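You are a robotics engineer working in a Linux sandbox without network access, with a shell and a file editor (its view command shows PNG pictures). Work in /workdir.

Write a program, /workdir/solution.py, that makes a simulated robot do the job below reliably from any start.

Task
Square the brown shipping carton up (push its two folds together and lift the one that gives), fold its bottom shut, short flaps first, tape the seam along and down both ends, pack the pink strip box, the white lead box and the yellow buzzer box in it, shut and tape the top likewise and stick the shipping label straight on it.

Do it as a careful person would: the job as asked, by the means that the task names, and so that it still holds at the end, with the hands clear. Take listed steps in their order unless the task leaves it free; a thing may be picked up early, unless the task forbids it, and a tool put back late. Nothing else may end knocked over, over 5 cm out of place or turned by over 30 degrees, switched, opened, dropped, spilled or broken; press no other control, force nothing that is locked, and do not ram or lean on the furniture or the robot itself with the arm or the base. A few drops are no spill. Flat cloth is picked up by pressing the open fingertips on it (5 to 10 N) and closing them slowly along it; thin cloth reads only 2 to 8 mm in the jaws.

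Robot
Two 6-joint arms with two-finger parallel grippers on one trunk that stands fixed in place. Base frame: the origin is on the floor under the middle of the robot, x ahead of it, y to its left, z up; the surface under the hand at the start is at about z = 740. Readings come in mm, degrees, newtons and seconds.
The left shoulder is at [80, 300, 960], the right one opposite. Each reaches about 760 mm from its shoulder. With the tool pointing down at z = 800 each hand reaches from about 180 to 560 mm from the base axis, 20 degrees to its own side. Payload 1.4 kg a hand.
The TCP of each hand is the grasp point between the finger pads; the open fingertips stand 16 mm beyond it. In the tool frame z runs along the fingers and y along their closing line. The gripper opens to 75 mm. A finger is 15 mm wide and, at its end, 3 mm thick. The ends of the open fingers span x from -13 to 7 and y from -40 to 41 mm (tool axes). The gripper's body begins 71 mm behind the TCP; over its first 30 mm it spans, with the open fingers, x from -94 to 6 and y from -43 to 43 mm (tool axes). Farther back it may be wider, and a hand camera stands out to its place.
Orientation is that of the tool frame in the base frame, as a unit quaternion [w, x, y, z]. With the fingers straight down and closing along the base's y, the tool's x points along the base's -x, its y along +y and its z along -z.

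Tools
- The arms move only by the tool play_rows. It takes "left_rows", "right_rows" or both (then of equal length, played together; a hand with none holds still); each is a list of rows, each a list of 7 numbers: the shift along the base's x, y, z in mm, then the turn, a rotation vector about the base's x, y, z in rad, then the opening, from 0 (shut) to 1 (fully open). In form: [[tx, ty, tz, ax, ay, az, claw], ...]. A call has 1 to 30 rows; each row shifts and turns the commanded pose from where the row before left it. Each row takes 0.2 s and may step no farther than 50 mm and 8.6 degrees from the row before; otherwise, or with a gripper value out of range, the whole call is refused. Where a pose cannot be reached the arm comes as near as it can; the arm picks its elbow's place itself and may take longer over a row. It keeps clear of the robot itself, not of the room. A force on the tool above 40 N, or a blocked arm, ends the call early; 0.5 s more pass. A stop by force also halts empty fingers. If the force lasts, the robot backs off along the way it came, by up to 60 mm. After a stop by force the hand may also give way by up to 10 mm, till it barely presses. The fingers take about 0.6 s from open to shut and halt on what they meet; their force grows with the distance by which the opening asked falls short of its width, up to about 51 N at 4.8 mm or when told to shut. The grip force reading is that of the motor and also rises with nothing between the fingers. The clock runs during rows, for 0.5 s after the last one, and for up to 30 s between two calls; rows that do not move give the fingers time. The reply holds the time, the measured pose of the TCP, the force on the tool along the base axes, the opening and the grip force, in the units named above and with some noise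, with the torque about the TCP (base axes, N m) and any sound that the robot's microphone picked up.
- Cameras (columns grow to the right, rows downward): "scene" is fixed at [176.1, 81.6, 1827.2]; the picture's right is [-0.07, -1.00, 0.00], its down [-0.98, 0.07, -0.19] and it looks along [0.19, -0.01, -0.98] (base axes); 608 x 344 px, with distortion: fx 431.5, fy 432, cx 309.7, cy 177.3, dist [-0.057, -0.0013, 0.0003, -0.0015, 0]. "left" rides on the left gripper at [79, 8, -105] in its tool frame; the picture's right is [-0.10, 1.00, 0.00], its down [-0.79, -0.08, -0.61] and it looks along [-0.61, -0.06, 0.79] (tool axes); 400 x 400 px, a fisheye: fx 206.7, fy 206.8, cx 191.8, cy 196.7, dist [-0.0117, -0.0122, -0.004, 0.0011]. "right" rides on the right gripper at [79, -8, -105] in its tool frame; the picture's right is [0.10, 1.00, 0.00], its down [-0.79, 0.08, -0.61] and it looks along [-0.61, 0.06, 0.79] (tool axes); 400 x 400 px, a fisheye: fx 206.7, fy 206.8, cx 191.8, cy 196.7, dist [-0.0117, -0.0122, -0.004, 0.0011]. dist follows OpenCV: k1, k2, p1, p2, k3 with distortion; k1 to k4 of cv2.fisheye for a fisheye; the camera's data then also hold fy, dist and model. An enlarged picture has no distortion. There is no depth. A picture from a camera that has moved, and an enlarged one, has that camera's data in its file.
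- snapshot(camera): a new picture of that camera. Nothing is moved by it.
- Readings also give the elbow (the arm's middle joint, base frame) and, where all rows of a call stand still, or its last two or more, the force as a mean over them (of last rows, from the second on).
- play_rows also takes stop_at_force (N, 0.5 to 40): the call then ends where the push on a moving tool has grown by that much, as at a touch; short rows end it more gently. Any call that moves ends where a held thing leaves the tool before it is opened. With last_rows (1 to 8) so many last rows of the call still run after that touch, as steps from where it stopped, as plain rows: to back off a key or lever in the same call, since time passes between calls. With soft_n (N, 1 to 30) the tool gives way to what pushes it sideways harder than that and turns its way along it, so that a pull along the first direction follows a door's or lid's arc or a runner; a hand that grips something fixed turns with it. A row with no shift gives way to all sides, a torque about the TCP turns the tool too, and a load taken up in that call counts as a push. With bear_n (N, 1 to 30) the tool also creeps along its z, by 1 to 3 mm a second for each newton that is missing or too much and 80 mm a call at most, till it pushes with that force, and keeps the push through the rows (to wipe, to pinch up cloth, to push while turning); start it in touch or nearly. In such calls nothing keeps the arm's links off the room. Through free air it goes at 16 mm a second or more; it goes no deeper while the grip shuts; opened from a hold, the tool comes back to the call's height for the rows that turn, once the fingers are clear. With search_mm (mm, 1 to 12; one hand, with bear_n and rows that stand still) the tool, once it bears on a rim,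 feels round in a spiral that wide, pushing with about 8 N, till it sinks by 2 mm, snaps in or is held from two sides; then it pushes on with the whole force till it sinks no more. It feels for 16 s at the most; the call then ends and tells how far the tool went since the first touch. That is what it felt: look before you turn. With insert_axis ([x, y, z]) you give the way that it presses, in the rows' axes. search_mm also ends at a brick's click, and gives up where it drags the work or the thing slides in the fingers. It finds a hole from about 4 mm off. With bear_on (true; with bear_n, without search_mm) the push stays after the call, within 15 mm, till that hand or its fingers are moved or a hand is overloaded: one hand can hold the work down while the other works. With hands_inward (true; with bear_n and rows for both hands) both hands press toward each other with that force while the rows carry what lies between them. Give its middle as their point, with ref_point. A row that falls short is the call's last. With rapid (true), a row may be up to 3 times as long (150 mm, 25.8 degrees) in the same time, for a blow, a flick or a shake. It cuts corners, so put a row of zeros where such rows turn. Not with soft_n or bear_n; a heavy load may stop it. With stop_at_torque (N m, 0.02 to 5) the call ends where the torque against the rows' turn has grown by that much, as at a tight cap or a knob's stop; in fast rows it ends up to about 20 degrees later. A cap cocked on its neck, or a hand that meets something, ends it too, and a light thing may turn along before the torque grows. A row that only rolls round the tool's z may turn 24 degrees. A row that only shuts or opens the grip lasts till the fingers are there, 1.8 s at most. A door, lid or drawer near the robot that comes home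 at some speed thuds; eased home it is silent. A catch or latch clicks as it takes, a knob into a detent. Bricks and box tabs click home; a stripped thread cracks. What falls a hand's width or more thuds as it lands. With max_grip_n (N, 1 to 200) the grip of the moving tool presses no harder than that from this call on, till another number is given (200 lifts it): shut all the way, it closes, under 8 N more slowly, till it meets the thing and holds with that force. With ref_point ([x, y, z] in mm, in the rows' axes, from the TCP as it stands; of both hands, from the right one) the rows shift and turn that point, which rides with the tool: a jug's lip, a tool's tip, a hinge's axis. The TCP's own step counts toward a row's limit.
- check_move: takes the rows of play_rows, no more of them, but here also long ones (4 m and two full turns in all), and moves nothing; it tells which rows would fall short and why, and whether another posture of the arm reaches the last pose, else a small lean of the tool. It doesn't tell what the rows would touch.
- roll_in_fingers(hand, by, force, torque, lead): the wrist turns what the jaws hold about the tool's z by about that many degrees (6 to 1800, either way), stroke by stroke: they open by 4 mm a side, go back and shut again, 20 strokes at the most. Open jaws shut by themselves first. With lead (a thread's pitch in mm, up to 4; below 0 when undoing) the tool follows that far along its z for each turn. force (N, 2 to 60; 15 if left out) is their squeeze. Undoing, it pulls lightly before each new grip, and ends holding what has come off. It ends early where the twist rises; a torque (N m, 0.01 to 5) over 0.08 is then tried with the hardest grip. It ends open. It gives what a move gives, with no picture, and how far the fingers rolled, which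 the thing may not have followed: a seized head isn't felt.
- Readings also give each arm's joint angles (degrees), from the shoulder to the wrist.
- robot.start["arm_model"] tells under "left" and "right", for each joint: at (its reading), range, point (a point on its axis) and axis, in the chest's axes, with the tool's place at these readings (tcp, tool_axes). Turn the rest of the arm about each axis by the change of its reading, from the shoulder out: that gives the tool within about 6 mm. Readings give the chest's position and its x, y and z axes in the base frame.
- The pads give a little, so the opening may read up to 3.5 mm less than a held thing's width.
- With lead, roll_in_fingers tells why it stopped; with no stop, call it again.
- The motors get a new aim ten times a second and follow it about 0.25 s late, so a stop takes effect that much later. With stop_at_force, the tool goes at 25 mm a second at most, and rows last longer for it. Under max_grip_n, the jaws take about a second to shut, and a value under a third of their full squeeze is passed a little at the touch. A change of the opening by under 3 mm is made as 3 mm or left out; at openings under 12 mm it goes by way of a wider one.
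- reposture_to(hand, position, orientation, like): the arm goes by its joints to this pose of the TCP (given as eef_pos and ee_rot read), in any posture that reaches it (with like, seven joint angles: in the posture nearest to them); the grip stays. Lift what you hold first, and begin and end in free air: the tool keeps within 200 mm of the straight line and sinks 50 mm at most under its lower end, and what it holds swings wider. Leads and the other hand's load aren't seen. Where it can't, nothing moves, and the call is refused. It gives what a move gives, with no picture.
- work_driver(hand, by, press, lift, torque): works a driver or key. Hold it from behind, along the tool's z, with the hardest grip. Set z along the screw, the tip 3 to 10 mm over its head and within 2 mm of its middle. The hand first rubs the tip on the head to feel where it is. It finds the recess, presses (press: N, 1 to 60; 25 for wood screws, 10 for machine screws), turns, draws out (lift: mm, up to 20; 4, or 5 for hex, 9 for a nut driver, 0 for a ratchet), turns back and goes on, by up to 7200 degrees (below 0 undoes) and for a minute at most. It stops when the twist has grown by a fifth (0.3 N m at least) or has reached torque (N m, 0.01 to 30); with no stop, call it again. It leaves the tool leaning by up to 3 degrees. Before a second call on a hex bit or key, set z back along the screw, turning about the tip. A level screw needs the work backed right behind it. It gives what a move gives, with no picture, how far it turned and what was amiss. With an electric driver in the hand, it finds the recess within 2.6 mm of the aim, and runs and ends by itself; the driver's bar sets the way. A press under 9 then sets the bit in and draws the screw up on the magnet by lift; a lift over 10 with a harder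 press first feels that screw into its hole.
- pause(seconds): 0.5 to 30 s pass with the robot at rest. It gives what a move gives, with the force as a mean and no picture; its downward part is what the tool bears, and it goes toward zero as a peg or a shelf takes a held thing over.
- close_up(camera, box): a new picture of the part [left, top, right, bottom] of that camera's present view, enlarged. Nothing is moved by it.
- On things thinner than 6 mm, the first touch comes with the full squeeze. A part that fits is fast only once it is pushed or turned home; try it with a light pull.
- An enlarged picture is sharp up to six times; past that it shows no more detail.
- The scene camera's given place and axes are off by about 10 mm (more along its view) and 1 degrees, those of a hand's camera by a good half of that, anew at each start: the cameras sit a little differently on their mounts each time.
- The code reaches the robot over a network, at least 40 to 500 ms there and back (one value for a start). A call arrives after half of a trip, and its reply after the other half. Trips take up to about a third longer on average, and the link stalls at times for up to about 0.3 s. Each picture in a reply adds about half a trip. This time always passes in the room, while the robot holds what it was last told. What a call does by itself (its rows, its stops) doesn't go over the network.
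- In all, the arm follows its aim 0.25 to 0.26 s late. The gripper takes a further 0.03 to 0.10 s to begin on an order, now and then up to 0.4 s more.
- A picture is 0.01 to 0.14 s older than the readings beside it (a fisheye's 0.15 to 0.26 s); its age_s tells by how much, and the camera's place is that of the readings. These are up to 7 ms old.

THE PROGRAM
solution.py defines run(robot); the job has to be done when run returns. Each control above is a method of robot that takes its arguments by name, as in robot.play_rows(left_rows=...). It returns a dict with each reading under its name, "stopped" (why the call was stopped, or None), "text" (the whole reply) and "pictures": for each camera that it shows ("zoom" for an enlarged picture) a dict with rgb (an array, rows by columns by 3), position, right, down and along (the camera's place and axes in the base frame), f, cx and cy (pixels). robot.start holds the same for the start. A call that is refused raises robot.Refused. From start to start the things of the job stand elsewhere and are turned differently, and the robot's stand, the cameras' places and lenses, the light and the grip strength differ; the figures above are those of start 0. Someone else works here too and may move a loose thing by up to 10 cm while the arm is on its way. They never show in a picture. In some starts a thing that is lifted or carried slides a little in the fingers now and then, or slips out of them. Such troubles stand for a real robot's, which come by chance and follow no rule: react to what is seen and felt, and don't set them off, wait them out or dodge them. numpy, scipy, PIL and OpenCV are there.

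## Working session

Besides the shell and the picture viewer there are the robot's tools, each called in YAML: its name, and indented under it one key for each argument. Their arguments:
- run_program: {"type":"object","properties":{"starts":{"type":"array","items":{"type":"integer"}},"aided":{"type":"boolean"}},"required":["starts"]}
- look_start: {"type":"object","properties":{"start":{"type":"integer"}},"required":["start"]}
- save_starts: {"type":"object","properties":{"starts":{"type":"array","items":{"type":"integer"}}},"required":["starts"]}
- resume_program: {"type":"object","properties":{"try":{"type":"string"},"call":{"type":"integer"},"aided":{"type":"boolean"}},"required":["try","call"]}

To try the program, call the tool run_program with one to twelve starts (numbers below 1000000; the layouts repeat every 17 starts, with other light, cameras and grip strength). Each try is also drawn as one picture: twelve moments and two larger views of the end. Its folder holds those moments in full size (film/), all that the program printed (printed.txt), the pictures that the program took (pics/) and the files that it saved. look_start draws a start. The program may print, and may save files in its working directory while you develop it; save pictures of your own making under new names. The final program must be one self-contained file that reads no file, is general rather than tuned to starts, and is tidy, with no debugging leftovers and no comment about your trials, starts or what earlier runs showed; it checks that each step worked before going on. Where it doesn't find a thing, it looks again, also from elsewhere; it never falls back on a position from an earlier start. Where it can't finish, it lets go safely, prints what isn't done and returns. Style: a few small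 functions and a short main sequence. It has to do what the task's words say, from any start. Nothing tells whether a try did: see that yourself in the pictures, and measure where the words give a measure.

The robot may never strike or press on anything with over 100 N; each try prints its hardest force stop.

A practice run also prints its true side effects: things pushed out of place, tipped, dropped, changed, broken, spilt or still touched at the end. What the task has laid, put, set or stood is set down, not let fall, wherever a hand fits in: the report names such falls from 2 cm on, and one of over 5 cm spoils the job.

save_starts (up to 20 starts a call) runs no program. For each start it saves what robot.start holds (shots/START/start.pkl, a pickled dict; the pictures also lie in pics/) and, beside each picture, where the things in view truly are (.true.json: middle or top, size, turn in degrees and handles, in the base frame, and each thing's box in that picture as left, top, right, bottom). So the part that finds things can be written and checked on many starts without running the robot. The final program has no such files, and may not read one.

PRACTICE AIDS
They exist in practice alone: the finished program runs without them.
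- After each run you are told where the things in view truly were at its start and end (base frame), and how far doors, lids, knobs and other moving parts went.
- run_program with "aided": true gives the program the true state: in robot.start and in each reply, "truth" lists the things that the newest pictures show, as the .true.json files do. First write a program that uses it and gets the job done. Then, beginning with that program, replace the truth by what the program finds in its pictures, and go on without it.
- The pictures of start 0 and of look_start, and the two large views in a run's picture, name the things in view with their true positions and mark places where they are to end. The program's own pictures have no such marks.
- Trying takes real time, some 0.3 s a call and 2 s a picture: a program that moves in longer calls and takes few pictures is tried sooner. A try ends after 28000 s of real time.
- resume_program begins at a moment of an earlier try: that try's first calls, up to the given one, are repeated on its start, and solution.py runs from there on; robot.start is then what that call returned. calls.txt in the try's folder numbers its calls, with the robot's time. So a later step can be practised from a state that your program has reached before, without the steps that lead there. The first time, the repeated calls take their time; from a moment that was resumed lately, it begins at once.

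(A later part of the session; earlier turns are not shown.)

```bash
cd /workdir; cat fin/fold.py
```

```text
from handle import *

BOTTOM_UP, UPRIGHT = TABLE + 178, TABLE + 103


def lip_hover(S):
    return lip_tool(S, 8, -28) @ pose((16, 0, -12))


def squaring_poses(S):
    carton = Carton(S, walls=2)
    folds, square = fold_tools(under(carton), 0, (10, 14)), carton.changed(walls=87).S @ pose(-50 * X)
    return {'left': [folds['left'], lip_hover(square), lip_hover(square @ pose(-18 * X)), lip_tool(square, 22)], 'right': [folds['right'], shifted(folds['right'], -18 * X)]}


def pressing_tools(F, spots, up=0):
    """Both hands on their spots on the flat carton whose middle is F."""
    places = {hand: apply(F, spot + up * Z) for hand, spot in spots.items()}
    return {hand: natural(hand, p, np.interp(np.linalg.norm(p - arm_base(hand)), (480, 600), (5, 24))) for hand, p in places.items()}


def draw_flat(rig):
    """Press on the flat carton with both hands and draw it to where it can be squared up."""
    S, will_do = site(rig, flat_carton(seam_frame(400, -35, TABLE, 5)), squaring_poses, (0, 7, -7, 14))
    goal = S @ inv(FLAT_OPENING)
    for _ in range(6):
        T, rise = flat_middle(rig.carton), 150 * np.sin(np.radians(rig.carton.angles['walls']))
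        if will_do(T @ FLAT_OPENING):
            return
        far, angle = gap(T, goal)
        step = blend(T, goal, min(1, 45 / max(angle, 1)))
        across = turn(Z, azimuth_of(step[:3, :3] @ T[0, :3]) / -2) @ Y
        outward = np.clip(295 - T[0, 3] + 95 * abs(across[0]), 0, 60)
        spots = {hand: apply(inv(T), T[:3, 3] + SIDE[hand] * 95 * across + outward * X) + 4.5 * Z for hand in SIDE}
        reach(rig, lambda S: pressing_tools(flat_middle(rig.carton), spots, 50 + rise), 0, 'walls')
        T = flat_middle(rig.carton)
        rig.move(pressing_tools(T, spots, 10))
        rig.settle(*SIDE)
        rig.move(pressing_tools(T, spots), push=dict.fromkeys(SIDE, -6 * Z), speed=15)
        note_carton(rig, flat_carton(step))
        for s in np.r_[np.linspace(0.15, 1, 3 + int(far / 50)), 1]:
            goals = pressing_tools(pose(blend(T, step, s)[:3, 3], blend(T, step, s * s)[:3, :3]), spots)
            ahead = {hand: (apply(P, TIP) - apply(rig.arms[hand].at(), TIP)) * (1, 1, 0) for hand, P in goals.items()}
            pushes = {hand: 3.5 * way / max(8, np.linalg.norm(way)) - 6 * Z for hand, way in ahead.items()}
            rig.firm({hand: [P] for hand, P in goals.items()}, pushes, dict.fromkeys(SIDE, Z), speed=60)
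        status(rig, 'drawn')  #D
        rig.relax(*SIDE)
        rig.move({hand: arm.at() for hand, arm in rig.arms.items()}, push=dict.fromkeys(SIDE, NONE))
        lift(rig, *SIDE, by=(50 + rise) * Z)
        see_carton(rig, 'walls')
    raise Failed('the flat carton could not be drawn into place')


def span(rig):
    return np.linalg.norm(np.subtract(*(apply(arm.at(), TIP) for arm in rig.arms.values())))


def push_folds(rig, effort):
    """Stand a left finger behind one fold, push the other against it and lift that one as it gives."""
    start = rig.carton.angles['walls'] * (rig.carton.angles['walls'] > 6)
    reach(rig, lambda S: fold_tools(under(rig.carton), start, (12, 14), 50), {'left': 0, 'right': 0.16}, 'walls')
    F, u = under(rig.carton), rig.carton.S[:3, 0]

    def push_to(angle, force):
        rig.move(fold_tools(F, angle), push={'left': force * u - 5 * Z, 'right': -force * turn(F[:3, 1], -0.33 * angle) @ u}, speed=40)
    rig.move(fold_tools(F, start, (7, 11), 14), speed=70)
    rig.settle(*SIDE)
    rig.move(fold_tools(F, start, (6, 10), 1.5), push={'left': -4 * Z, 'right': -1.5 * Z * (start == 0)}, speed=10)
    F = shifted(F, u * (apply(inv(F) @ rig.arms['left'].at(), TIP)[0] + 115))
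    rig.move(fold_tools(F, start, (0, -4)), push={'left': 3 * u - 5 * Z, 'right': -4 * u - Z}, speed=25)
    status(rig, 'touch')  #D
    flat = span(rig)
    for angle, force in ((1, effort), (7, effort), (12, effort - 2), (18, 13), (25, 10), (45, 7), (70, 5), (86, 4)):
        if angle > start:
            push_to(angle, force)
            log('    span', angle, '%.0f' % (flat - span(rig)))  #D
        if angle == 45 and start == 0 and flat - span(rig) < 12:
            push_to(20, 3)
            push_to(4, 1)
            break
    status(rig, 'squared')  #D
    rig.move({'left': rig.arms['left'].aim, 'right': shifted(rig.arms['right'].aim, -3 * Z)}, push={'left': -2 * Z, 'right': -0.5 * u - 6 * Z})
    rig.move({'left': shifted(rig.arms['left'].aim, -45 * u)}, push={'left': -Z}, speed=50)
    status(rig, 'left off')  #D
    lift(rig, 'left', by=-15 * u + 70 * Z)
    see_carton(rig, 'walls', walls=86 if angle > 45 else 2)


def square_up(rig):
    """Square the lying carton; the right hand ends holding its walls upright."""
    for effort in (20, 24, 27, 27):
        draw_flat(rig)
        push_folds(rig, effort)
        if rig.carton.angles['walls'] > 70:
            return
        lift(rig, 'right', by=30 * rig.carton.S[:3, 0] + 50 * Z)
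        see_carton(rig, 'walls')
    raise Failed('the carton did not square up')


def caught_flap(rig, hand):
    """Whether the shut jaws have the card between them; from then on its loss is noticed."""
    arm = rig.arms[hand]
    status(rig, 'flap', [hand])  #D
    arm.least_width = 1.0 * (arm.claw == 0 and 1.5 < arm.width < 6)
    return arm.least_width > 0


def stand_up(rig, goal, along, leaving={}):
    """Take the lying carton by a place along its upper flap and stand it on the goal, while the other hand may leave it."""
    left = rig.arms['left']
    reach(rig, lambda S: {'left': lip_hover(far_wall_frame(rig.carton) @ pose(along * X))}, 0.8, *(['walls'] if leaving else []))
    check(rig.carton.angles['walls'] > 60, 'the carton has fallen flat again')
    S = far_wall_frame(rig.carton) @ pose(along * X)
    pivot = apply(S, (0, -79, -103 if rig.carton.angles['other'] else -178))

    def tilted(angle, off):
        edge = apply(S, (0, 77, 77))
        return shifted(lip_tool(S, off), apply(about(pivot, S[:3, 0], -angle), edge) - edge)
    rig.move({'left': [shifted(lip_tool(S, 10, 0), -12 * S[:3, 0]), lip_tool(S, 22)]}, speed=50)
    rig.settle('left')
    rig.move({'left': tilted(1, 11)}, {'left': 26 / 75}, speed=60)
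    rig.move({'left': [tilted(8, 6), tilted(16, 2), tilted(24, 0)], **leaving}, {'left': 0}, dict.fromkeys(leaving, NONE), speed=160)
    check(caught_flap(rig, 'left'), 'the flap was not caught')
    note_carton(rig, by_far_wall(goal, **{**rig.carton.angles, **({'walls': 40} if leaving else {})}))
    if leaving:
        rig.move({'right': shifted(rig.arms['right'].aim, 90 * S[:3, 0] + 40 * S[:3, 2] - 20 * Z), 'left': shifted(left.aim, 25 * Z)})
    first, last = left.aim, hang_tool(goal @ pose(along * X))
    rig.move({'left': [shifted(blend(first, last, s), (46 * np.sin(np.pi * s) + 24 * s) * Z) for s in np.linspace(0, 1, 7)[1:]]})
    rig.settle('left')
    rig.grip({'left': 0}, max_grip_n=3)
    rig.move({'left': last}, speed=25)
    rig.settle('left', tries=2)
    rig.grip({'left': 0}, max_grip_n=200)
    status(rig, 'stood', ['left'])  #D


def erect(rig):
    """Square the flat carton and stand it on its top flaps."""
    if rig.carton.lies():
        clear_site(rig)
        square_up(rig)
        goal = site(rig, Carton(seam_frame(385, -40, BOTTOM_UP)), lambda S: {'left': [hang_tool(S @ pose(-50 * X)), flap_tool(S, 69)], 'right': [end_tool(S, 'right', (70, 81, 97), 42)]})[0]
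        holding, u = rig.arms['right'].aim, rig.carton.S[:3, 0]
        stand_up(rig, goal, -50, {'right': [shifted(holding, 30 * u + 40 * Z), shifted(holding, 70 * u + 50 * Z)]})
        see_carton(rig, 'walls')


def hand_over(rig):
    """The right hand takes the standing carton by its far flap, and the left one leaves it."""
    left, right = rig.arms['left'], rig.arms['right']
    reach(rig, lambda S: {'right': end_tool(far_wall_frame(rig.carton), 'right', (70, 81, 97), 42)}, 0.5, 'walls')
    S = far_wall_frame(rig.carton)
    rig.move({'right': end_tool(S, 'right', (40, 81, 46), 42)}, speed=60)
    rig.settle('right')
    rig.move({'right': end_tool(S, 'right', (40, 77, 46), 42)}, {'right': 0}, rest=3)
    check(caught_flap(rig, 'right'), 'the carton was not handed over')
    if left.least_width:
        rig.grip({'left': 40 / 75})
        rig.move({'left': [shifted(left.aim, S[:3, :3] @ by) for by in ((-35, 0, 40), (-80, -15, 55), (-130, -40, 55))], 'right': right.aim}, push={'left': NONE, 'right': -2 * Z})
    see_carton(rig, 'walls')


def overbend(rig, angle):
    """Bend the corners of the held carton past square, so that they stay open."""
    S, walls = far_wall_frame(rig.carton), rig.carton.angles['walls']
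    rig.travel('left', wall_tool(S, walls, 60, 40), 1)
    rig.move({'left': wall_tool(S, walls, 35), 'right': rig.arms['right'].aim}, push={'right': -2 * Z})
    rig.settle('left')
    rig.move({'left': [wall_tool(S, a) for a in np.linspace(walls, angle, 12)]}, push={'left': 3 * S[:3, 0]}, speed=60)
    rig.move({'left': end_tool(S, 'left', (185, -28, 10), 48)}, push={'left': NONE}, speed=70)
    note_carton(rig, by_far_wall(S, walls=88))
    rig.corners_bent = True


def true_walls(rig):
    """Bend the held carton's walls on, or draw its far wall back, till they stand nearly square."""
    for angle in (122, 128, 132, 134):
        walls = rig.carton.angles['walls']
        if walls < 75 or not rig.corners_bent:
            overbend(rig, angle)
        elif walls > 93:
            square = rig.carton.changed(walls=86)
            by = (far_wall_frame(square) - far_wall_frame(rig.carton))[:3, 3]
            rig.move({'right': shifted(rig.arms['right'].aim, by)}, push={'right': NONE}, speed=30)
            rig.settle('right', tries=1)
            note_carton(rig, square)
        else:
            return
        see_carton(rig, 'walls')
    check(72 < rig.carton.angles['walls'] < 97, 'the carton does not stay square')


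def fold_short_flaps(rig, *hands):
    """Each hand pushes the short flap at its end in and down into the opening; tells whether they stay there."""
    reach(rig, lambda S: {hand: shifted(short_tool(far_wall_frame(rig.carton), hand, 0), 12 * Z) for hand in hands}, 0, 'walls', *hands)
    S = far_wall_frame(rig.carton)
    way = {hand: [short_tool(S, hand, k) for k in range(7)] for hand in hands}
    push = {hand: [S[:3, :3] @ turn(Y, SIDE[hand] * a) @ (SIDE[hand] * f, 0, 0) for f, a in ((4, 0), (5, 10), (4, 35), (3, 65), (3, 90), (3, 105))] for hand in hands}
    rig.move({hand: way[hand][0] for hand in hands})
    rig.settle(*hands)
    rig.move({hand: way[hand][1:4] for hand in hands}, push={hand: push[hand][:3] for hand in hands}, speed=22)
    short_by = max(-SIDE[hand] * apply(inv(S) @ rig.arms[hand].at(), TIP)[0] for hand in hands) - 70
    log('    short by %.0f' % short_by)  #D
    if short_by < 15:
        rig.move({hand: way[hand][4:] for hand in hands}, push={hand: push[hand][3:] for hand in hands}, speed=30)
        status(rig, 'short', hands)  #D
    away = ((75, 0, 25), (150, 10, 70)) if short_by < 15 else ((150, 30, 60),)
    rig.move({hand: [end_tool(S, hand, p, 42) for p in away] for hand in hands}, push=dict.fromkeys(hands, NONE), speed=70)
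    if short_by < 15:
        note_carton(rig, Carton(S, **{**rig.carton.angles, 'walls': 90, **dict.fromkeys(hands, 62)}))
    see_carton(rig, 'walls', *hands)
    return min(rig.carton.angles[hand] for hand in hands) > 42


def take_far_flap(rig):
    """Take the far flap with the left hand, leaning it out a little unless it is folded already."""
    for _ in range(3):
        if rig.arms['left'].least_width:
            return
        angle = rig.carton.angles['far'] if rig.carton.angles['far'] > 18 else -2
        S = reach(rig, lambda S: {'left': flap_tool(S, angle, 66, 140)}, 0.75, 'far')
        rig.move({'left': flap_tool(S, angle)}, speed=60)
        rig.settle('left')
        rig.grip({'left': 0})
        if not caught_flap(rig, 'left'):
            rig.move({'left': flap_tool(S, angle, 66, 140)}, {'left': 0.75})
    check(rig.arms['left'].least_width, 'the long flap was not caught')


def fold_bottom_short_flaps(rig):
    """One hand holds the carton by its far flap while the other folds the short flap at its end."""
    if rig.carton.angles['left'] < 42:
        hand_over(rig)
        check(any(true_walls(rig) or fold_short_flaps(rig, 'left') for _ in range(3)), 'a short flap did not fold')
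    take_far_flap(rig)
    if rig.arms['right'].least_width:
        rig.grip({'right': 0.8})
        rig.move({'right': [end_tool(rig.carton.S, 'right', p, 42) for p in ((70, 77, 80), (120, 68, 92), (160, 45, 85))]}, push={'right': NONE})
    for _ in range(3):
        if fold_short_flaps(rig, 'right'):
            return
        rig.move({'left': about(apply(rig.carton.S, (0, 77, 0)), rig.carton.S[:3, 0], -5) @ rig.arms['left'].aim}, push={'left': -3 * Z})
    raise Failed('a short flap did not fold')


def fold_top_short_flaps(rig):
    check(any(fold_short_flaps(rig, *SIDE) for _ in range(2)), 'a short flap did not fold')


def long_flap_poses(S):
    return {'left': [flap_tool(S, 0, 70, 155), flap_tool(S, 69), flap_tool(S, 66, 62, 150)],
            'right': [bridge_tool(S, (-52, -44, 2)), near_tool(S, -14, 60)]}


def fold_far_flap(rig):
    """Fold the far flap, which is in the left hand, while the right one keeps the short flaps down."""
    left, S = rig.arms['left'], rig.carton.S
    goal, will_do = site(rig, Carton(seam_frame(405, -55, S[2, 3]), **rig.carton.angles), long_flap_poses, (0, -5, -10))
    if not will_do(S):
        held = inv(S) @ left.aim
        note_carton(rig, Carton(goal, **rig.carton.angles))
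        rig.firm({'left': [blend(S, goal, s) @ held for s in (0.3, 0.6, 1, 1)]}, speed=60)
        rig.relax('left')
        S = see_carton(rig)
    if rig.carton.angles['far'] < 30:
        S = reach(rig, lambda S: {'right': bridge_tool(S, (20, -34, 100))}, 0)
        rig.move({'right': bridge_tool(S, (-50, -44, 55)), 'left': flap_tool(S)})
        rig.settle('right')
        rig.move({'right': bridge_tool(S, (-52, -44, 2))}, push={'right': -4 * Z}, speed=40)
        rig.move({'left': [flap_tool(S, angle) for angle in (14, 27, 40)]}, push={'left': NONE}, spin=14)
        rig.move({'right': [bridge_tool(S, (-40, -44, 40)), bridge_tool(S, (20, -44, 100))]}, push={'right': NONE})
    rig.move({'left': [flap_tool(S, angle) for angle in (52, 62, 69)]}, spin=14)
    status(rig, 'far', ['left'])  #D
    note_carton(rig, rig.carton.changed(far=68, left=89, right=89))


def push_near_flap(rig):
    """Push the near flap round its crease, as hard as it needs, while the left hand holds against it."""
    left, right = rig.arms['left'], rig.arms['right']
    S = reach(rig, lambda S: {'right': shifted(near_tool(S, -14, 60), 40 * Z)}, 1, 'far', 'near')
    check(rig.carton.angles['far'] > 45, 'the far long flap did not fold')
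    rig.move({'right': near_tool(S, -14, 60)})
    rig.settle('right')
    rig.move({'right': near_tool(S, 0, 60)}, speed=40)
    held, angle, force = inv(left.at()) @ S, 0, 6
    left.point = apply(held, (-20, 25, 19))
    for _ in range(14):
        across, down = force * np.cos(np.radians(angle)), force * np.sin(np.radians(angle)) + 1.5
        rig.move({'right': near_tool(S, angle + 8, 60), 'left': left.aim}, push={'right': across * S[:3, 1] - down * Z, 'left': (2 - across) * S[:3, 1]}, speed=40)
        tip = apply(inv(left.at() @ held) @ right.at(), TIP) + 39 * Y
        reached = np.degrees(np.arctan2(tip[1] + 5, tip[2]))
        log('    near', '%.0f %.0f' % (reached, force), tip)  #D
        angle, force = max(angle, reached), np.clip(force + 0.25 * (angle + 7 - reached), 4, 12)
        if angle > 46:
            break
    rig.move({'left': left.aim, 'right': near_tool(S, 62, 52)}, push={'left': NONE, 'right': 2 * S[:3, 1] - 8 * Z}, speed=40)
    left.point = TIP
    check(angle > 33, 'the near long flap did not fold')
    return see_carton(rig, 'far', near=65)


def fold_long_flaps(rig):
    """Fold the far flap over the short ones, push the near one after it and crease both."""
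    if min(rig.carton.angles['near'], rig.carton.angles['far']) < 30:
        take_far_flap(rig)
        fold_far_flap(rig)
        S = push_near_flap(rig)
        rig.grip({'left': 16 / 75})
        rig.move({'left': [flap_tool(S, 68, 58, 112), flap_tool(S, 66, 62, 150)]}, speed=40)
        rig.move({'right': end_tool(S, 'right', (-10, 0, 3), 34)}, {'right': 40 / 75}, {'right': -14 * Z}, speed=30, rest=3)
        rig.move({'right': [end_tool(S, 'right', p, 34) for p in ((0, 0, 40), (40, 0, 85))]}, push={'right': NONE})
        see_carton(rig, 'far', 'near', near=46, far=46)
        check(min(rig.carton.angles['near'], rig.carton.angles['far']) > 30, 'the long flaps did not fold')


def slide_carton(rig, goal, will_do):
    """Take the standing carton between the open jaws by two opposite edges and slide it to the goal."""
    def corners(S, out=0, up=0):
        return {hand: shifted(corner_tool(S, hand, out), up * Z) for hand in SIDE}

    def squeeze(S):
        return {hand: SIDE[hand] * 6 * S[:3, :3] @ unit((114, -79, 0)) for hand in SIDE}
    for _ in range(4):
        if will_do(rig.carton.S):
            return
        S = reach(rig, lambda S: corners(S, 42, 15), 0.75)
        rig.move(corners(S, 16))
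        rig.settle(*SIDE)
        rig.move(corners(S), push=squeeze(S), speed=30)
        way = [blend(S, goal, s) for s in np.linspace(0, 1, 7)[1:]]
        note_carton(rig, Carton(goal, **rig.carton.angles))
        rig.move({hand: [corners(G)[hand] for G in way] for hand in SIDE}, push={hand: [squeeze(G)[hand] for G in way] for hand in SIDE}, speed=60)
        rig.settle(*SIDE, within=3, tries=2)
        status(rig, 'slid')  #D
        rig.move({hand: [corners(goal, 16)[hand], corners(goal, 42, 15)[hand]] for hand in SIDE}, push=dict.fromkeys(SIDE, NONE), speed=60)
        see_carton(rig)
    check((gap(rig.carton.S, goal) < vec(35, 10)).all(), 'the carton could not be slid into place')
```

```bash
cd /workdir; cat fin/hands.py fin/carton.py fin/track.py; cat fin/dev.py
```

```text
from rig import *

ROLLER = vec(141.5, -50.5, 0)
SHORT_FOLD = [(150, 40, 52, 26, 15), (105, 40, 52, 26, 15), (85, 40, 50, 26, 15), (70, 38, 44, 28, 15), (60, 22, 24, 32, 8), (56, 8, -3, 38, 3), (60, 0, -27, 42, 0)]


def tool(p, z, x=None, y=None, point=TIP):
    """Tool pose with the fingertips at p and the fingers along z."""
    R = axes(z, x=x, y=y)
    return pose(np.asarray(p, float) - R @ point, R)


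def slanted(azimuth, tilt):
    """The direction that leans from straight down toward an azimuth."""
    return turn(Z, azimuth) @ turn(Y, -tilt) @ -Z


def aimed(p, azimuth, tilt, roll=0):
    fingers = slanted(azimuth, tilt)
    return tool(p, fingers, x=turn(fingers, roll) @ -Z)


def azimuth_of(v):
    return np.degrees(np.arctan2(v[1], v[0]))


def natural(hand, p, tilt):
    """The hand leaning away from its shoulder."""
    return aimed(p, azimuth_of(p - arm_base(hand)), tilt)


def seam_frame(x, y, z, swivel=0):
    """Frame of a carton's opening: x along the seam to the right, y away from the robot."""
    return pose((x, y, z), turn(Z, swivel - 90))


def end_tool(S, hand, p, slope, lean=0):
    """A hand that reaches in from its own end of the opening S, jaws across the seam; p's x counts toward that end."""
    end = -SIDE[hand]
    R = turn(X, lean) @ axes(slanted(0, -end * slope), x=vec(end, 0, -1))
    return S @ pose(vec(*p) * (end, 1, 1) - R @ TIP, R)


def short_tool(S, hand, stage):
    """A hand on its way to folding the short flap at its end."""
    return end_tool(S, hand, SHORT_FOLD[stage][:3], *SHORT_FOLD[stage][3:])


def fold_tools(F, angle, out=(0, 0), up=0):
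    """Both hands on the two folds of the lying carton, whose walls stand at this angle; F lies under its lower wall."""
    astride = np.interp(angle, (45, 86), (0, 1))
    fold = vec(111 + out[1] - 7 * astride, -25, 7 + up + 5 * astride) + turn(Y, -angle) @ (150, 0, 0)
    right = tool(fold, slanted(0, -30 - angle / 8), x=-Y, point=TIP + (0, 9, 0))
    return {'left': F @ tool((-115 - out[0], -25, 2 + up), slanted(0, 35), x=-Y), 'right': F @ about(fold, right[:3, 1], -10) @ right}


def lip_tool(S, off, deep=22):
    """The left hand's jaws round the upper flap of a lying carton, coming from above and from the left."""
    along, across = turn(X, -28) @ -Z, turn(X, -28) @ Y
    return S @ pose((0, 77, 77) + along * deep + across * off, axes(along * np.cos(0.66) + X * np.sin(0.66), x=-X))


def hang_tool(S):
    """The left hand that holds the standing carton by its far flap."""
    return S @ pose((0, 77, 55), axes(slanted(0, 38), x=-X))


def wall_tool(S, angle, off=10, z=-20):
    """The left hand's far finger outside the left wall, which stands at this angle."""
    p = vec(-110, 75, z) + turn(Z, angle) @ (-100, off, 0)
    return end_tool(S, 'left', (-p[0], p[1] - 38, z), 48)


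def flap_tool(S, angle=0, height=54, out=88):
    """The left hand's fingers astride the far flap, which is folded by this angle."""
    return about(apply(S, (0, 77, 0)), S[:3, 0], angle) @ end_tool(S, 'left', (out, 77, height), 69)


def bridge_tool(S, p):
    """The right hand lying over both short flaps."""
    return S @ tool(p, slanted(194, 47), x=turn(Z, 14) @ (-1, 0, 1))


def near_tool(S, angle, height):
    """The open right hand's near fingertip on the near flap, which is folded by this angle."""
    return end_tool(S, 'right', vec(-25, -39, 0) + turn(X, -angle) @ (0, -5, height), 34)


def corner_tool(S, hand, out=0):
    """Open jaws round an upright edge of the carton: the far left one or the near right one."""
    end, swivel = -SIDE[hand], azimuth_of(S[:3, 1])
    outward = unit((end, -end, 0))
    azimuth, twist = (45 - 0.75 * swivel, 12 - 0.5 * swivel) if hand == 'left' else (20 - 0.6 * swivel, -8)
    return S @ tool(vec(end * 114, -end * 79, -26) + outward * (out - 21), slanted(azimuth_of(-outward) + azimuth, 48), y=-turn(Z, twist + 90) @ outward)


def clamp_tool(K, hand, out=0):
    """Open fingertips on an end wall of the carton whose middle is K."""
    end = -SIDE[hand]
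    R = turn(X, -33) @ axes((-end * np.cos(0.244), np.sin(0.244), 0), x=Y)
    return K @ pose(vec(end * (114 + out), -25, 8) - R @ TIP, R)


def gun_at(S, along, height, lean):
    """Pose of the tape gun whose roller is at this place over the seam and which runs to the left."""
    R = turn(Y, lean) @ np.column_stack([-Z, X, -Y])
    return S @ pose((along, 0, height) - R @ ROLLER, R)


def side_tool(S, p):
    """The left hand reaching onto the carton from its far side."""
    return aimed(apply(S, p), azimuth_of(S[:3, 1]) - 143, 60, -60)


def box_grip(size, off, tilt, deep=17):
    return tool((-off, 0, size[2] / 2 - deep), slanted(0, tilt), x=X)


def label_grip(azimuth, pitch, deep=14):
    return tool((deep - 57, 0, 0), slanted(azimuth, 90 - pitch), y=Z)


GRIP_TO_TAPE = tool((-42, -17, -5), slanted(0, 15), x=X, point=np.zeros(3))
from things import *

FLAPS = ('near', 'far', 'left', 'right')
FLAT_OPENING = pose((-2, -50.5, 0), turn(X, 90))


class Carton:
    """The carton as seen from the opening S that is being worked on: the angle of its walls, of each flap, and of the flaps at the other end."""

    def __init__(self, S, **angles):
        self.S, self.angles = S, {'walls': 90.0, 'other': 0.0, **dict.fromkeys(FLAPS, 0.0), **angles}

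    def lies(self):
        return abs(self.S[2, 2]) < 0.5

    def slant(self):
        """From the middle of the opening to the middle of the far wall."""
        return turn(Z, self.angles['walls']) @ (75, 0, 0) + 2 * Y

    def changed(self, x=0, y=0, yaw=0, **angles):
        """The carton slid on the table and with other angles; the near wall stays in place as the walls turn."""
        new = Carton(self.S, **{**self.angles, **angles})
        new.S = slid(self.S, (x, y, yaw)) @ pose(new.slant() - self.slant())
        return new

    def panels(self):
        """Walls and flaps, each as its middle and two half edges."""
        across = turn(Z, self.angles['walls']) @ X
        outward = np.cross(across, Z)
        sides = [(-self.slant(), 110 * X, -Y, 0), (self.slant(), 110 * X, Y, 0), (-110 * X - 2 * outward, 73 * across, -outward, 4), (110 * X + 2 * outward, 73 * across, outward, 4)]
        panels = []
        for name, (middle, half, out, sunk) in zip(FLAPS, sides):
            panels.append((middle - 50.5 * Z, half * 1.02, (50.5 - sunk) * Z))
            for angle, end in ((self.angles[name], 1), (self.angles['other'], -1)):
                flap = 38.5 * (np.cos(np.radians(angle)) * end * Z - np.sin(np.radians(angle)) * out)
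                panels.append((middle + (end * (50.5 - sunk) - 50.5) * Z + flap, half, flap))
        panels = np.array(panels) @ self.S[:3, :3].T
        panels[:, 0] += self.S[:3, 3]
        return panels

    def corners(self):
        panels = self.panels()
        return panels[:, :1] + vec((1, 1), (1, -1), (-1, -1), (-1, 1)) @ panels[:, 1:]

    def block(self):
        points = apply(inv(self.S), self.corners().reshape(-1, 3))
        return self.S @ pose((points.max(0) + points.min(0)) / 2), np.ptp(points, axis=0) / 2 + 2

    def turned_over(self):
        """The same carton, shut at this end, as seen from its other opening."""
        return Carton(self.S @ pose((0, 0, -101), turn(X, 180)), walls=180 - self.angles['walls'], other=90.0)


def flat_carton(middle):
    """The flat carton whose outline has this middle."""
    return Carton(pose((*middle[:2, 3], TABLE + 6.6), middle[:3, :3]) @ FLAT_OPENING, walls=2)


def flat_middle(carton):
    """The middle of a lying carton's outline once it is pressed flat."""
    return carton.changed(walls=2).S @ inv(FLAT_OPENING)


def under(carton):
    """The frame on the table under the middle of a lying carton's lower wall."""
    return carton.S @ pose(-carton.slant() - (0, 2, 50.5), turn(X, -90))


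def far_wall_frame(carton):
    """The opening as it will be when the walls are square and the far wall has stayed in place."""
    return carton.S @ pose(carton.slant() - 77 * Y)


def by_far_wall(S, **angles):
    """The carton whose far wall stands as that of a square carton at S does."""
    return Carton(S @ pose(77 * Y - Carton(S, **angles).slant()), **angles)
from carton import *

EDGE_SPOTS = np.array([np.roll((1, side, along), 0) if k == 0 else (1, along, side) for k in (0, 1) for side in (-1, 1) for along in np.linspace(-0.86, 0.86, 7)], float)
EDGE_OUT = np.where(np.abs(EDGE_SPOTS) == 1, EDGE_SPOTS, 0) * (0, 1, 1)
EDGE_RUN = np.abs(EDGE_OUT[:, [0, 2, 1]])
CARTON = {'card': 1, 'tape': 0.8, 'green': -1, 'grey': -0.8, 'pink': -0.3, 'yellow': -0.3, 'red': -0.3}
TICKS = np.linspace(-1, 1, 41)
NAMES = ('x', 'y', 'yaw', 'walls', *FLAPS)


def depths(panels, eye, points):
    """How far behind each point its line of sight passes through each panel; inf where it misses."""
    normals = units(np.cross(panels[:, 1], panels[:, 2]))
    local = np.linalg.inv(np.stack([panels[:, 1], panels[:, 2], normals], 1))
    start, ways = (eye - panels[:, :1]) @ local, units(points - eye) @ local
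    far = -start[..., 2] / (ways[..., 2] + 1e-9)
    hit = (np.abs(start + far[..., None] * ways).max(-1) < 1) & (far > 0)
    return np.where(hit, far - np.linalg.norm(points - eye, axis=1), np.inf)


def edge_profiles(view, carton, reach):
    """For the edge spots that a view shows: their numbers, their directions across the edge, and how well the picture fits each shift that way."""
    panels, eye = carton.panels(), view.T[:3, 3]
    points, runs, outs = ((table @ panels).reshape(-1, 3) for table in (EDGE_SPOTS, EDGE_RUN, EDGE_OUT))
    normals = units(np.cross(runs, outs))
    across = units(np.cross(runs, points - eye))
    across *= np.sign((across * outs).sum(1))[:, None]
    points = points + 2 * np.abs((normals * across).sum(1))[:, None] * across
    beyond = depths(panels, eye, points + 3.5 * across)
    parallel = np.abs(normals[::len(EDGE_SPOTS)] @ normals.T) > 0.94
    px = view.project(points + np.array([0 * across, across, units(runs)]))
    shown = np.flatnonzero((beyond.min(0) > -12) & ~(parallel & (beyond < 25)).any(0) & (depths(panels, eye, points - 2.5 * across).min(0) > -25)
                           & np.isfinite(px).all((0, 2)) & (resample(view, view.free, points[None])[0] > 0.5))
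    if not len(shown):
        return shown, across[shown], np.zeros((0, len(TICKS))), np.zeros(0), np.zeros(0)
    spot, step, run = (a[shown, None, None] for a in (px[0], px[1] - px[0], px[2] - px[0]))
    scale = np.linalg.norm(step, axis=-1, keepdims=True)
    lines = spot + reach * TICKS[:, None] * step + vec(-2.5, 0, 2.5)[:, None, None] * run
    half = np.maximum(max(1.0, reach / 20), 1.0 / scale) * step
    inner, outer = (cv2.remap(view.layers, (lines + s * half).reshape(len(shown), -1, 2).astype(np.float32), None, cv2.INTER_LINEAR).reshape(len(shown), 3, -1, 4) for s in (-1, 1))
    free = np.minimum(inner[..., 3], outer[..., 3]).min(1) > 0.99
    change = ((inner - outer)[..., :2].mean(1) ** 2).sum(-1)
    edge = change / (change + 100) * free
    card = (inner + outer)[..., 2].mean(1) / 2
    outline = np.isinf(beyond.min(0))[shown]
    behind = np.exp(-np.abs(TICKS[:, None] - TICKS) * 3) * (TICKS[:, None] > TICKS + 0.06) / 5
    weight = np.sqrt(np.linalg.norm(runs[shown], axis=1) / 60) * (0.8 if view.camera == 'scene' else np.minimum(1, scale.ravel() / 0.9))
    inside, outside = (free - card) @ behind.T, card @ behind
    fit = edge - 0.4 * free - 0.25 * inside - 0.1 * outline[:, None] * outside
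    return shown, across[shown], fit * weight[:, None], weight, outline


def varied(carton, change):
    return carton.changed(*change[:3], **{name: carton.angles[name] + c for name, c in zip(NAMES[3:], change[3:])})


def strayed(carton, guess):
    """The change that leads from the guess to the carton."""
    turns = {name: carton.angles[name] for name in NAMES[3:]}
    S = guess.changed(**turns).S
    yaw = azimuth_of(turn(Z, -azimuth_of(S[:3, 0])) @ carton.S[:3, 0])
    return np.r_[(carton.S - S)[:2, 3], yaw, [turns[name] - guess.angles[name] for name in turns]]


def snug(views, carton, reach, guess, spread):
    """Shift the carton's edges by up to reach so that they fit the pictures best; also gives the fit."""
    spots = [(EDGE_SPOTS @ varied(carton, change).panels()).reshape(-1, 3) for change in np.eye(9, 8)]
    found = [edge_profiles(view, carton, reach) for view in views]
    shown, across, fits, weights, outline = (np.concatenate(part) for part in zip(*found))
    slopes = ((np.array(spots[:-1]) - spots[-1])[:, shown] * across).sum(2)
    fits = np.pad(gaussian_filter1d(fits, max(2, 1.2 * 20 / reach), axis=1, mode='nearest'), ((0, 0), (1, 1)), 'minimum')
    rows, off = np.arange(len(shown)), strayed(carton, guess)

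    def score(changes):
        ticks = (changes @ slopes * (20 / reach) + 21.5).clip(0, 42).astype(int)
        return fits[rows, ticks].sum(1) - 1.5 * np.log1p(((off + changes) / spread) ** 2).sum(1)
    random = np.random.default_rng(0)
    middle, width = np.zeros(8), np.minimum(reach * vec(0.4, 0.4, 0.15, 0.2, 0.3, 0.3, 0.3, 0.3), spread)
    for _ in range(8):
        changes = middle + width * random.normal(size=(250, 8))
        best = changes[np.argsort(-score(changes))[:20]]
        middle, width = best.mean(0), 0.3 * width + 0.7 * best.std(0)
    return varied(carton, middle), score(middle[None])[0], weights[outline > 0].sum()


def prepare(view):
    card = evidence(view, CARTON)
    logs = 100 * np.log(cv2.GaussianBlur(view.rgb.astype(np.float32), (0, 0), 0.7) + 8)
    view.layers = np.dstack([logs.mean(2), 1.5 * (logs[..., 0] - logs[..., 1]), card, view.free]).astype(np.float32)


def track(views, guess, loose):
    """The carton near a guess that fits the pictures best, with the angles that are loose; and how well it fits."""
    for view in views:
        prepare(view)
    spread = vec(12, 12, 4, *(25 if name in loose else 3 for name in NAMES[3:]))

    def best_of(cartons, *reaches):
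        for reach in reaches:
            fits = sorted((snug(views, carton, reach, guess, spread) for carton in cartons), key=lambda fit: -fit[1])
            cartons = [fit[0] for fit in fits[:max(2, len(fits) // 4)]]
        return fits[0]

    def unfolded(best):
        for name in loose:
            tried = best_of([best[0].changed(**{name: angle}) for angle in range(2, 104, 12)], 14)[0]
            best = best_of([best[0], tried, tried], 8)
        return best
    best = unfolded(best_of([guess, best_of([guess], 32)[0]], 14, 8))
    for yaw, enough in ((0, 0.2), (22, 0.1), (-22, 0.1)):
        if best[1] < enough * best[2]:
            starts = [guess, guess.changed(**best[0].angles)][:1 + bool(loose)]
            wide = [start.changed(x, y, yaw) for x, y in itertools.product(range(-90, 91, 36), repeat=2) for start in starts]
            best = max(best, unfolded(best_of(wide, 36, 22, 14, 8)), key=lambda fit: fit[1])
    return Carton(best[0].S, **{**guess.angles, **{name: best[0].angles[name] for name in loose}}), best[1] / max(best[2], 1)
import pickle, os, time, traceback, sys
np.set_printoptions(precision=1,suppress=True,linewidth=200)
_logf=open('log.txt','w'); _trf=open('trace.txt','w'); DEV={'n':0,'G':np.eye(4),'look':0,'step':''}
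def log(*a): print(*a,file=_logf,flush=True)
def status(rig,tag='',hands=SIDE):
    for h in hands:
        a=rig.arms[h]; T=a.at()
        log('  ',tag,'t%.0f'%rig.reply['time'],h[0],'at',T[:3,3],'err',T[:3,3]-a.aim[:3,3],'%.1fdeg'%gap(T,a.aim)[1],'F',a.force,'w',a.width)
class Counted:
    def __init__(s,robot): s.__dict__.update(_r=robot,start=robot.start,Refused=robot.Refused)
    def __getattr__(s,k):
        f=getattr(s._r,k)
        def g(**a):
            if k=='play_rows' and FILM and not a.pop('whole',0):
                n=len(a.get('left_rows') or a['right_rows'])
                for i in range(0,n,FILM):
                    r=g(whole=1,**{q:x[i:i+FILM] if q.endswith('rows') else x for q,x in a.items()}); spy(RIG[0],r)
                    if r['stopped']: break
                return r
            DEV['n']+=1; r=f(**a)
            if k in('play_rows','pause') and RIG:
                w=sys._getframe(1); st=[]
                while w: st.append('%s:%d'%(w.f_code.co_name,w.f_lineno)); w=w.f_back
                print(DEV['n'],'t%.1f'%r['time'],len(a.get('left_rows') or a.get('right_rows') or []),'<'.join(x.split(':')[0] for x in st[1:4]),*['| %s q %s trail %s F %s w %.1f g %.0f'%(h[0],read_joints(r,h),joints_for(h,RIG[0].arms[h].sent)[0]-read_joints(r,h),np.r_[r[h+'_wrist_force'],100*np.array(r[h+'_torque'])],r[h+'_grip_width'],r[h+'_grasp_force']) for h in SIDE if h+'_rows' in a],r['stopped'] or '',file=_trf,flush=True)
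            for l in r['text'].split('\n'):
                if 'hear' in l and 'rip' not in l: log('     HEARD',l[:100])
            return r
        return g
RIG=[]
def spy(rig,r=None,tag=''):
    rig.moved=False
    for a in rig.arms.values(): a.read(r or rig.reply)
    V=close_up(rig,vec(380,0,840),260)+[rig.look(h) for h in SIDE if h[0] in SPY]; T=truths(V); c=rig.carton and true_carton(T,rig.carton,DEV['G']); keep('spy',V)
    P=[apply(inv(under(c) if abs(c.S[2,1])>0.7 else c.S),apply(a.at(),a.point)).round() if c else a.at()[:3,3].round() for a in rig.arms.values()]
    log('     spy',tag,DEV['look'],c and show(c),'L',P[0],rig.arms['left'].force.round(),'R',P[1],rig.arms['right'].force.round())
def truths(views): return {t['name'].replace('brown shipping carton','c').strip():t for v in views for t in v.truth or []}
def true_things(T):
    o={k.split()[0]:pose(t['centre'],turn(Z,t['yaw'])) for k,t in T.items() if 'box' in k}
    if 'c inside' in T: t=T['c inside']; R=turn(Z,t['yaw']); o['flat']=pose(vec(*t['top'][:2],745)+44.5*R[:,1]+77*R[:,0],R)
    if 'red tape gun' in T: t=T['red tape gun']; o['gun']=pose(t['centre'],turn(Z,t['yaw']))
    if 'shipping label' in T: t=T['shipping label']; o['label']=pose(t['centre'],turn(Z,t['yaw']+90))
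    return o
def yaw_of(T): return np.degrees(np.arctan2(T[1,0],T[0,0]))
def miss(k,F,T):
    p=180 if k in BOXES else 360
    return '%s %s'%(k,None) if F is None else '%s %s %.0f'%(k,F[:2,3].round(),yaw_of(F))+('' if T is None else ' err %s %.1f'%(F[:2,3]-(DEV['G']@T)[:2,3],(yaw_of(F)-yaw_of(DEV['G']@T)+p/2)%p-p/2))
def keep(name,views,**extra):
    os.makedirs('looks',exist_ok=True); DEV['look']+=1
    V=[{**{k:x for k,x in v.__dict__.items() if k not in('colours','free')},'arms':{h:a.__dict__ for h,a in v.arms.items()}} for v in views]
    pickle.dump(dict(extra,views=V,G=DEV['G'],step=DEV['step'],n=DEV['n']),open('looks/%03d_%s.pkl'%(DEV['look'],name),'wb'))
def align(rig,views,F):
    keep('survey',views); T=true_things(truths(views)); ks=[k for k in F if F[k] is not None and k in T and gap(F[k],T[k])[0]<60]
    if len(ks)>2:
        A=np.array([F[k][:3,3] for k in ks]); B=np.array([T[k][:3,3] for k in ks]); a,b=A.mean(0),B.mean(0)
        R=turn(Z,np.degrees(np.arctan2(np.cross(B-b,A-a)[:,2].sum(),((A-a)*(B-b))[:,:2].sum()))); DEV['G']=pose((a-R@b)*(1,1,0),R)
    log('edge %.0f wall %.0f'%(rig.edge,rig.wall),'|'.join(miss(k,F[k],T.get(k)) for k in F))
def noted(rig,name,views,F):
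    log('   #%d'%(DEV['look']+1),'t%.0f'%rig.reply['time'],miss(name,F,true_things(truths(views)).get(name)),[v.camera[0] for v in views]); keep(name,views,found=F,near=rig.things.get(name),thing=name)
def cparts(th):
    c,s=np.cos(np.radians(th)),np.sin(np.radians(th)); P={}
    for n,p,h in (('front',(-75*c,-75*s-2),50.5),('back',(75*c,75*s+2),50.5),('left',(-110-2*s,2*c),46.5),('right',(110+2*s,-2*c),46.5)):
        P['c %s wall'%n if n!='front' else 'c']=('centre',vec(p[0],0,p[1]))
        P['c %s bottom flap'%n]=('pivot',vec(p[0],-h,p[1])); P['c %s top flap'%n]=('pivot',vec(p[0],h,p[1]))
    return P
def true_carton(T,guess,G):
    top=guess.angles['other']>45; last=DEV.setdefault('angles',{})
    last.update({k:t['now'] for k,t in T.items() if 'now' in t})
    th=next((T[k]['now'] if k!='c back wall' else 180-T[k]['now'] for k in ('c left wall','c right wall','c back wall') if k in T),last.get('th',2)); last['th']=th
    P=cparts(th); ks=[k for k in P if k in T]
    if len(ks)<3: return None
    A=[P[k][1] for k in ks]; B=[vec(*T[k][P[k][0]]) for k in ks]; a,b=np.mean(A,0),np.mean(B,0)
    A=[p-a for p in A]; B=[p-b for p in B]
    for k in ks:
        if 'flap' in k and k.split()[1] in('front','back'):
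            A.append(X*60*(1 if k in('c back bottom flap','c front top flap') else -1)); B.append(60*vec(*T[k]['axis']))
    R=Rotation.align_vectors(np.array(B),np.array(A))[0].as_matrix(); K=G@pose(b-R@a,R)
    sx=1 if K[:3,0]@guess.S[:3,0]>0 else -1; z=Y*(1 if top else -1); y=np.cross(z,X*sx)
    S=K@pose(z*50.5,np.column_stack([X*sx,y,z])); e='top' if top else 'bottom'
    names=dict(far='back' if y[2]>0 else 'front',near='front' if y[2]>0 else 'back',right='right' if sx>0 else 'left',left='left' if sx>0 else 'right')
    c=Carton(S,walls=180-th if top else th,other=guess.angles['other'],**{k:last.get('c %s %s flap'%(n,e),0) for k,n in names.items()})
    c.legs=[last.get('c %s %s flap'%(n,'bottom' if top else 'top'),0) for n in names.values()]; return c
def show(c): return '%s yaw %.1f tip %.0f '%(c.S[:3,3],yaw_of(c.S)+90,np.degrees(np.arccos(min(1,max(abs(c.S[2,2]),abs(c.S[2,1]))))))+' '.join('%s=%.0f'%(k[0],a) for k,a in c.angles.items() if k!='other')
def tracked(rig,views,guess,loose,c,fit):
    T=truths(views); true=true_carton(T,c,DEV['G']); tag='   #%d t%.0f %s'%(DEV['look']+1,rig.reply['time'],''.join(v.camera[0] for v in views))
    keep('carton',views,guess=(guess.S,guess.angles),loose=loose,true=true and (true.S,true.angles,true.legs),blocks=dict(rig.blocks),found=(c.S,c.angles))
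    log(tag,show(c),'fit %.2f'%fit,'| off' if true else '',*([c.S[:2,3]-true.S[:2,3],'%.1f'%(yaw_of(c.S)-yaw_of(true.S)),' '.join('%s%+.0f'%(k[0],a-true.angles[k]) for k,a in c.angles.items() if abs(a-true.angles[k])>4),'tip %s'%show(true).split('tip ')[1].split()[0]] if true else []))
def peek(rig,*cams):
    r=[rig.look(c) for c in cams]; return r,truths(r)
def gunlog(rig,S,tag):
    R=rig.arms['right']; s=''
    if tag in('ready','first half','down'):
        V,T=peek(rig,'right','scene'); keep('gun_held',V,grip=R.hold,S=S); g=T.get('red tape gun')
        if g: s='grip off %s'%apply(inv(R.at()@inv(R.hold)),apply(DEV['G'],g['centre']))
    log('    ',tag,'roller',apply(inv(S),apply(R.at(),R.point)),'F',S[:3,:3].T@R.force,'w',R.width,s)
def boxlog(rig):
    V,T=peek(rig,'left'); keep('packed',V,S=rig.carton.S)
    log('     boxes',*['%s %s %.0f tilt %s'%(k[:5],apply(inv(rig.carton.S)@DEV['G'],t['centre']).round(),t['yaw'],t.get('tilt')) for k,t in T.items() if 'box' in k])
def labellog(rig,tag):
    V,T=peek(rig,'right','scene'); keep('label_'+tag,V,S=rig.carton.S); t=T.get('shipping label'); R=rig.arms['right']
    log('     label',tag,t and (apply(inv(rig.carton.S)@DEV['G'],t['centre']).round(),'yaw',t['yaw']+yaw_of(DEV['G'])-yaw_of(rig.carton.S),'tilt',t.get('tilt')),'w',R.width)
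def pack_state(rig):
    d={k:v for k,v in rig.__dict__.items() if k not in('robot','arms','scene','carton','reply','last_seen')}
    return dict(rig=d,arms={h:a.__dict__ for h,a in rig.arms.items()},scene=rig.scene and {k:v for k,v in rig.scene.__dict__.items() if k not in('arms','colours','free')},carton=rig.carton and (rig.carton.S,rig.carton.angles),dev=dict(DEV))
def run_dev(robot):
    rig=Rig(Counted(robot)); first=0; RIG.append(rig)
    if RESUME:
        s=pickle.load(open('/workdir/runs/%s/ck%02d.pkl'%RESUME,'rb')); first=RESUME[1]; rig.__dict__.update(s['rig']); DEV.update(s['dev'])
        for h in SIDE: rig.arms[h].__dict__.update(s['arms'][h])
        rig.scene=View.__new__(View); rig.scene.__dict__.update(s['scene']); rig.last_seen=rig.carton=s['carton'] and Carton(s['carton'][0],**s['carton'][1])
    try:
        for k,(step,_) in enumerate(STEPS):
            if first<=k<=LAST:
                DEV['step']='%02d_%s'%(k,step.__name__); log('== %d %s call %d t%.0f'%(k,step.__name__,DEV['n'],rig.reply['time'])); pickle.dump(pack_state(rig),open('ck%02d.pkl'%k,'wb')); attempt(rig,step)
        log('DONE t%.0f'%rig.reply['time']); pickle.dump(pack_state(rig),open('ck%02d.pkl'%(min(LAST,len(STEPS))+1),'wb')); log('call',DEV['n'])
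    except Failed as e: log('FAILED',e,'call',DEV['n'])
    except Exception: log('CRASH',traceback.format_exc()[-900:])
run=run_dev
```

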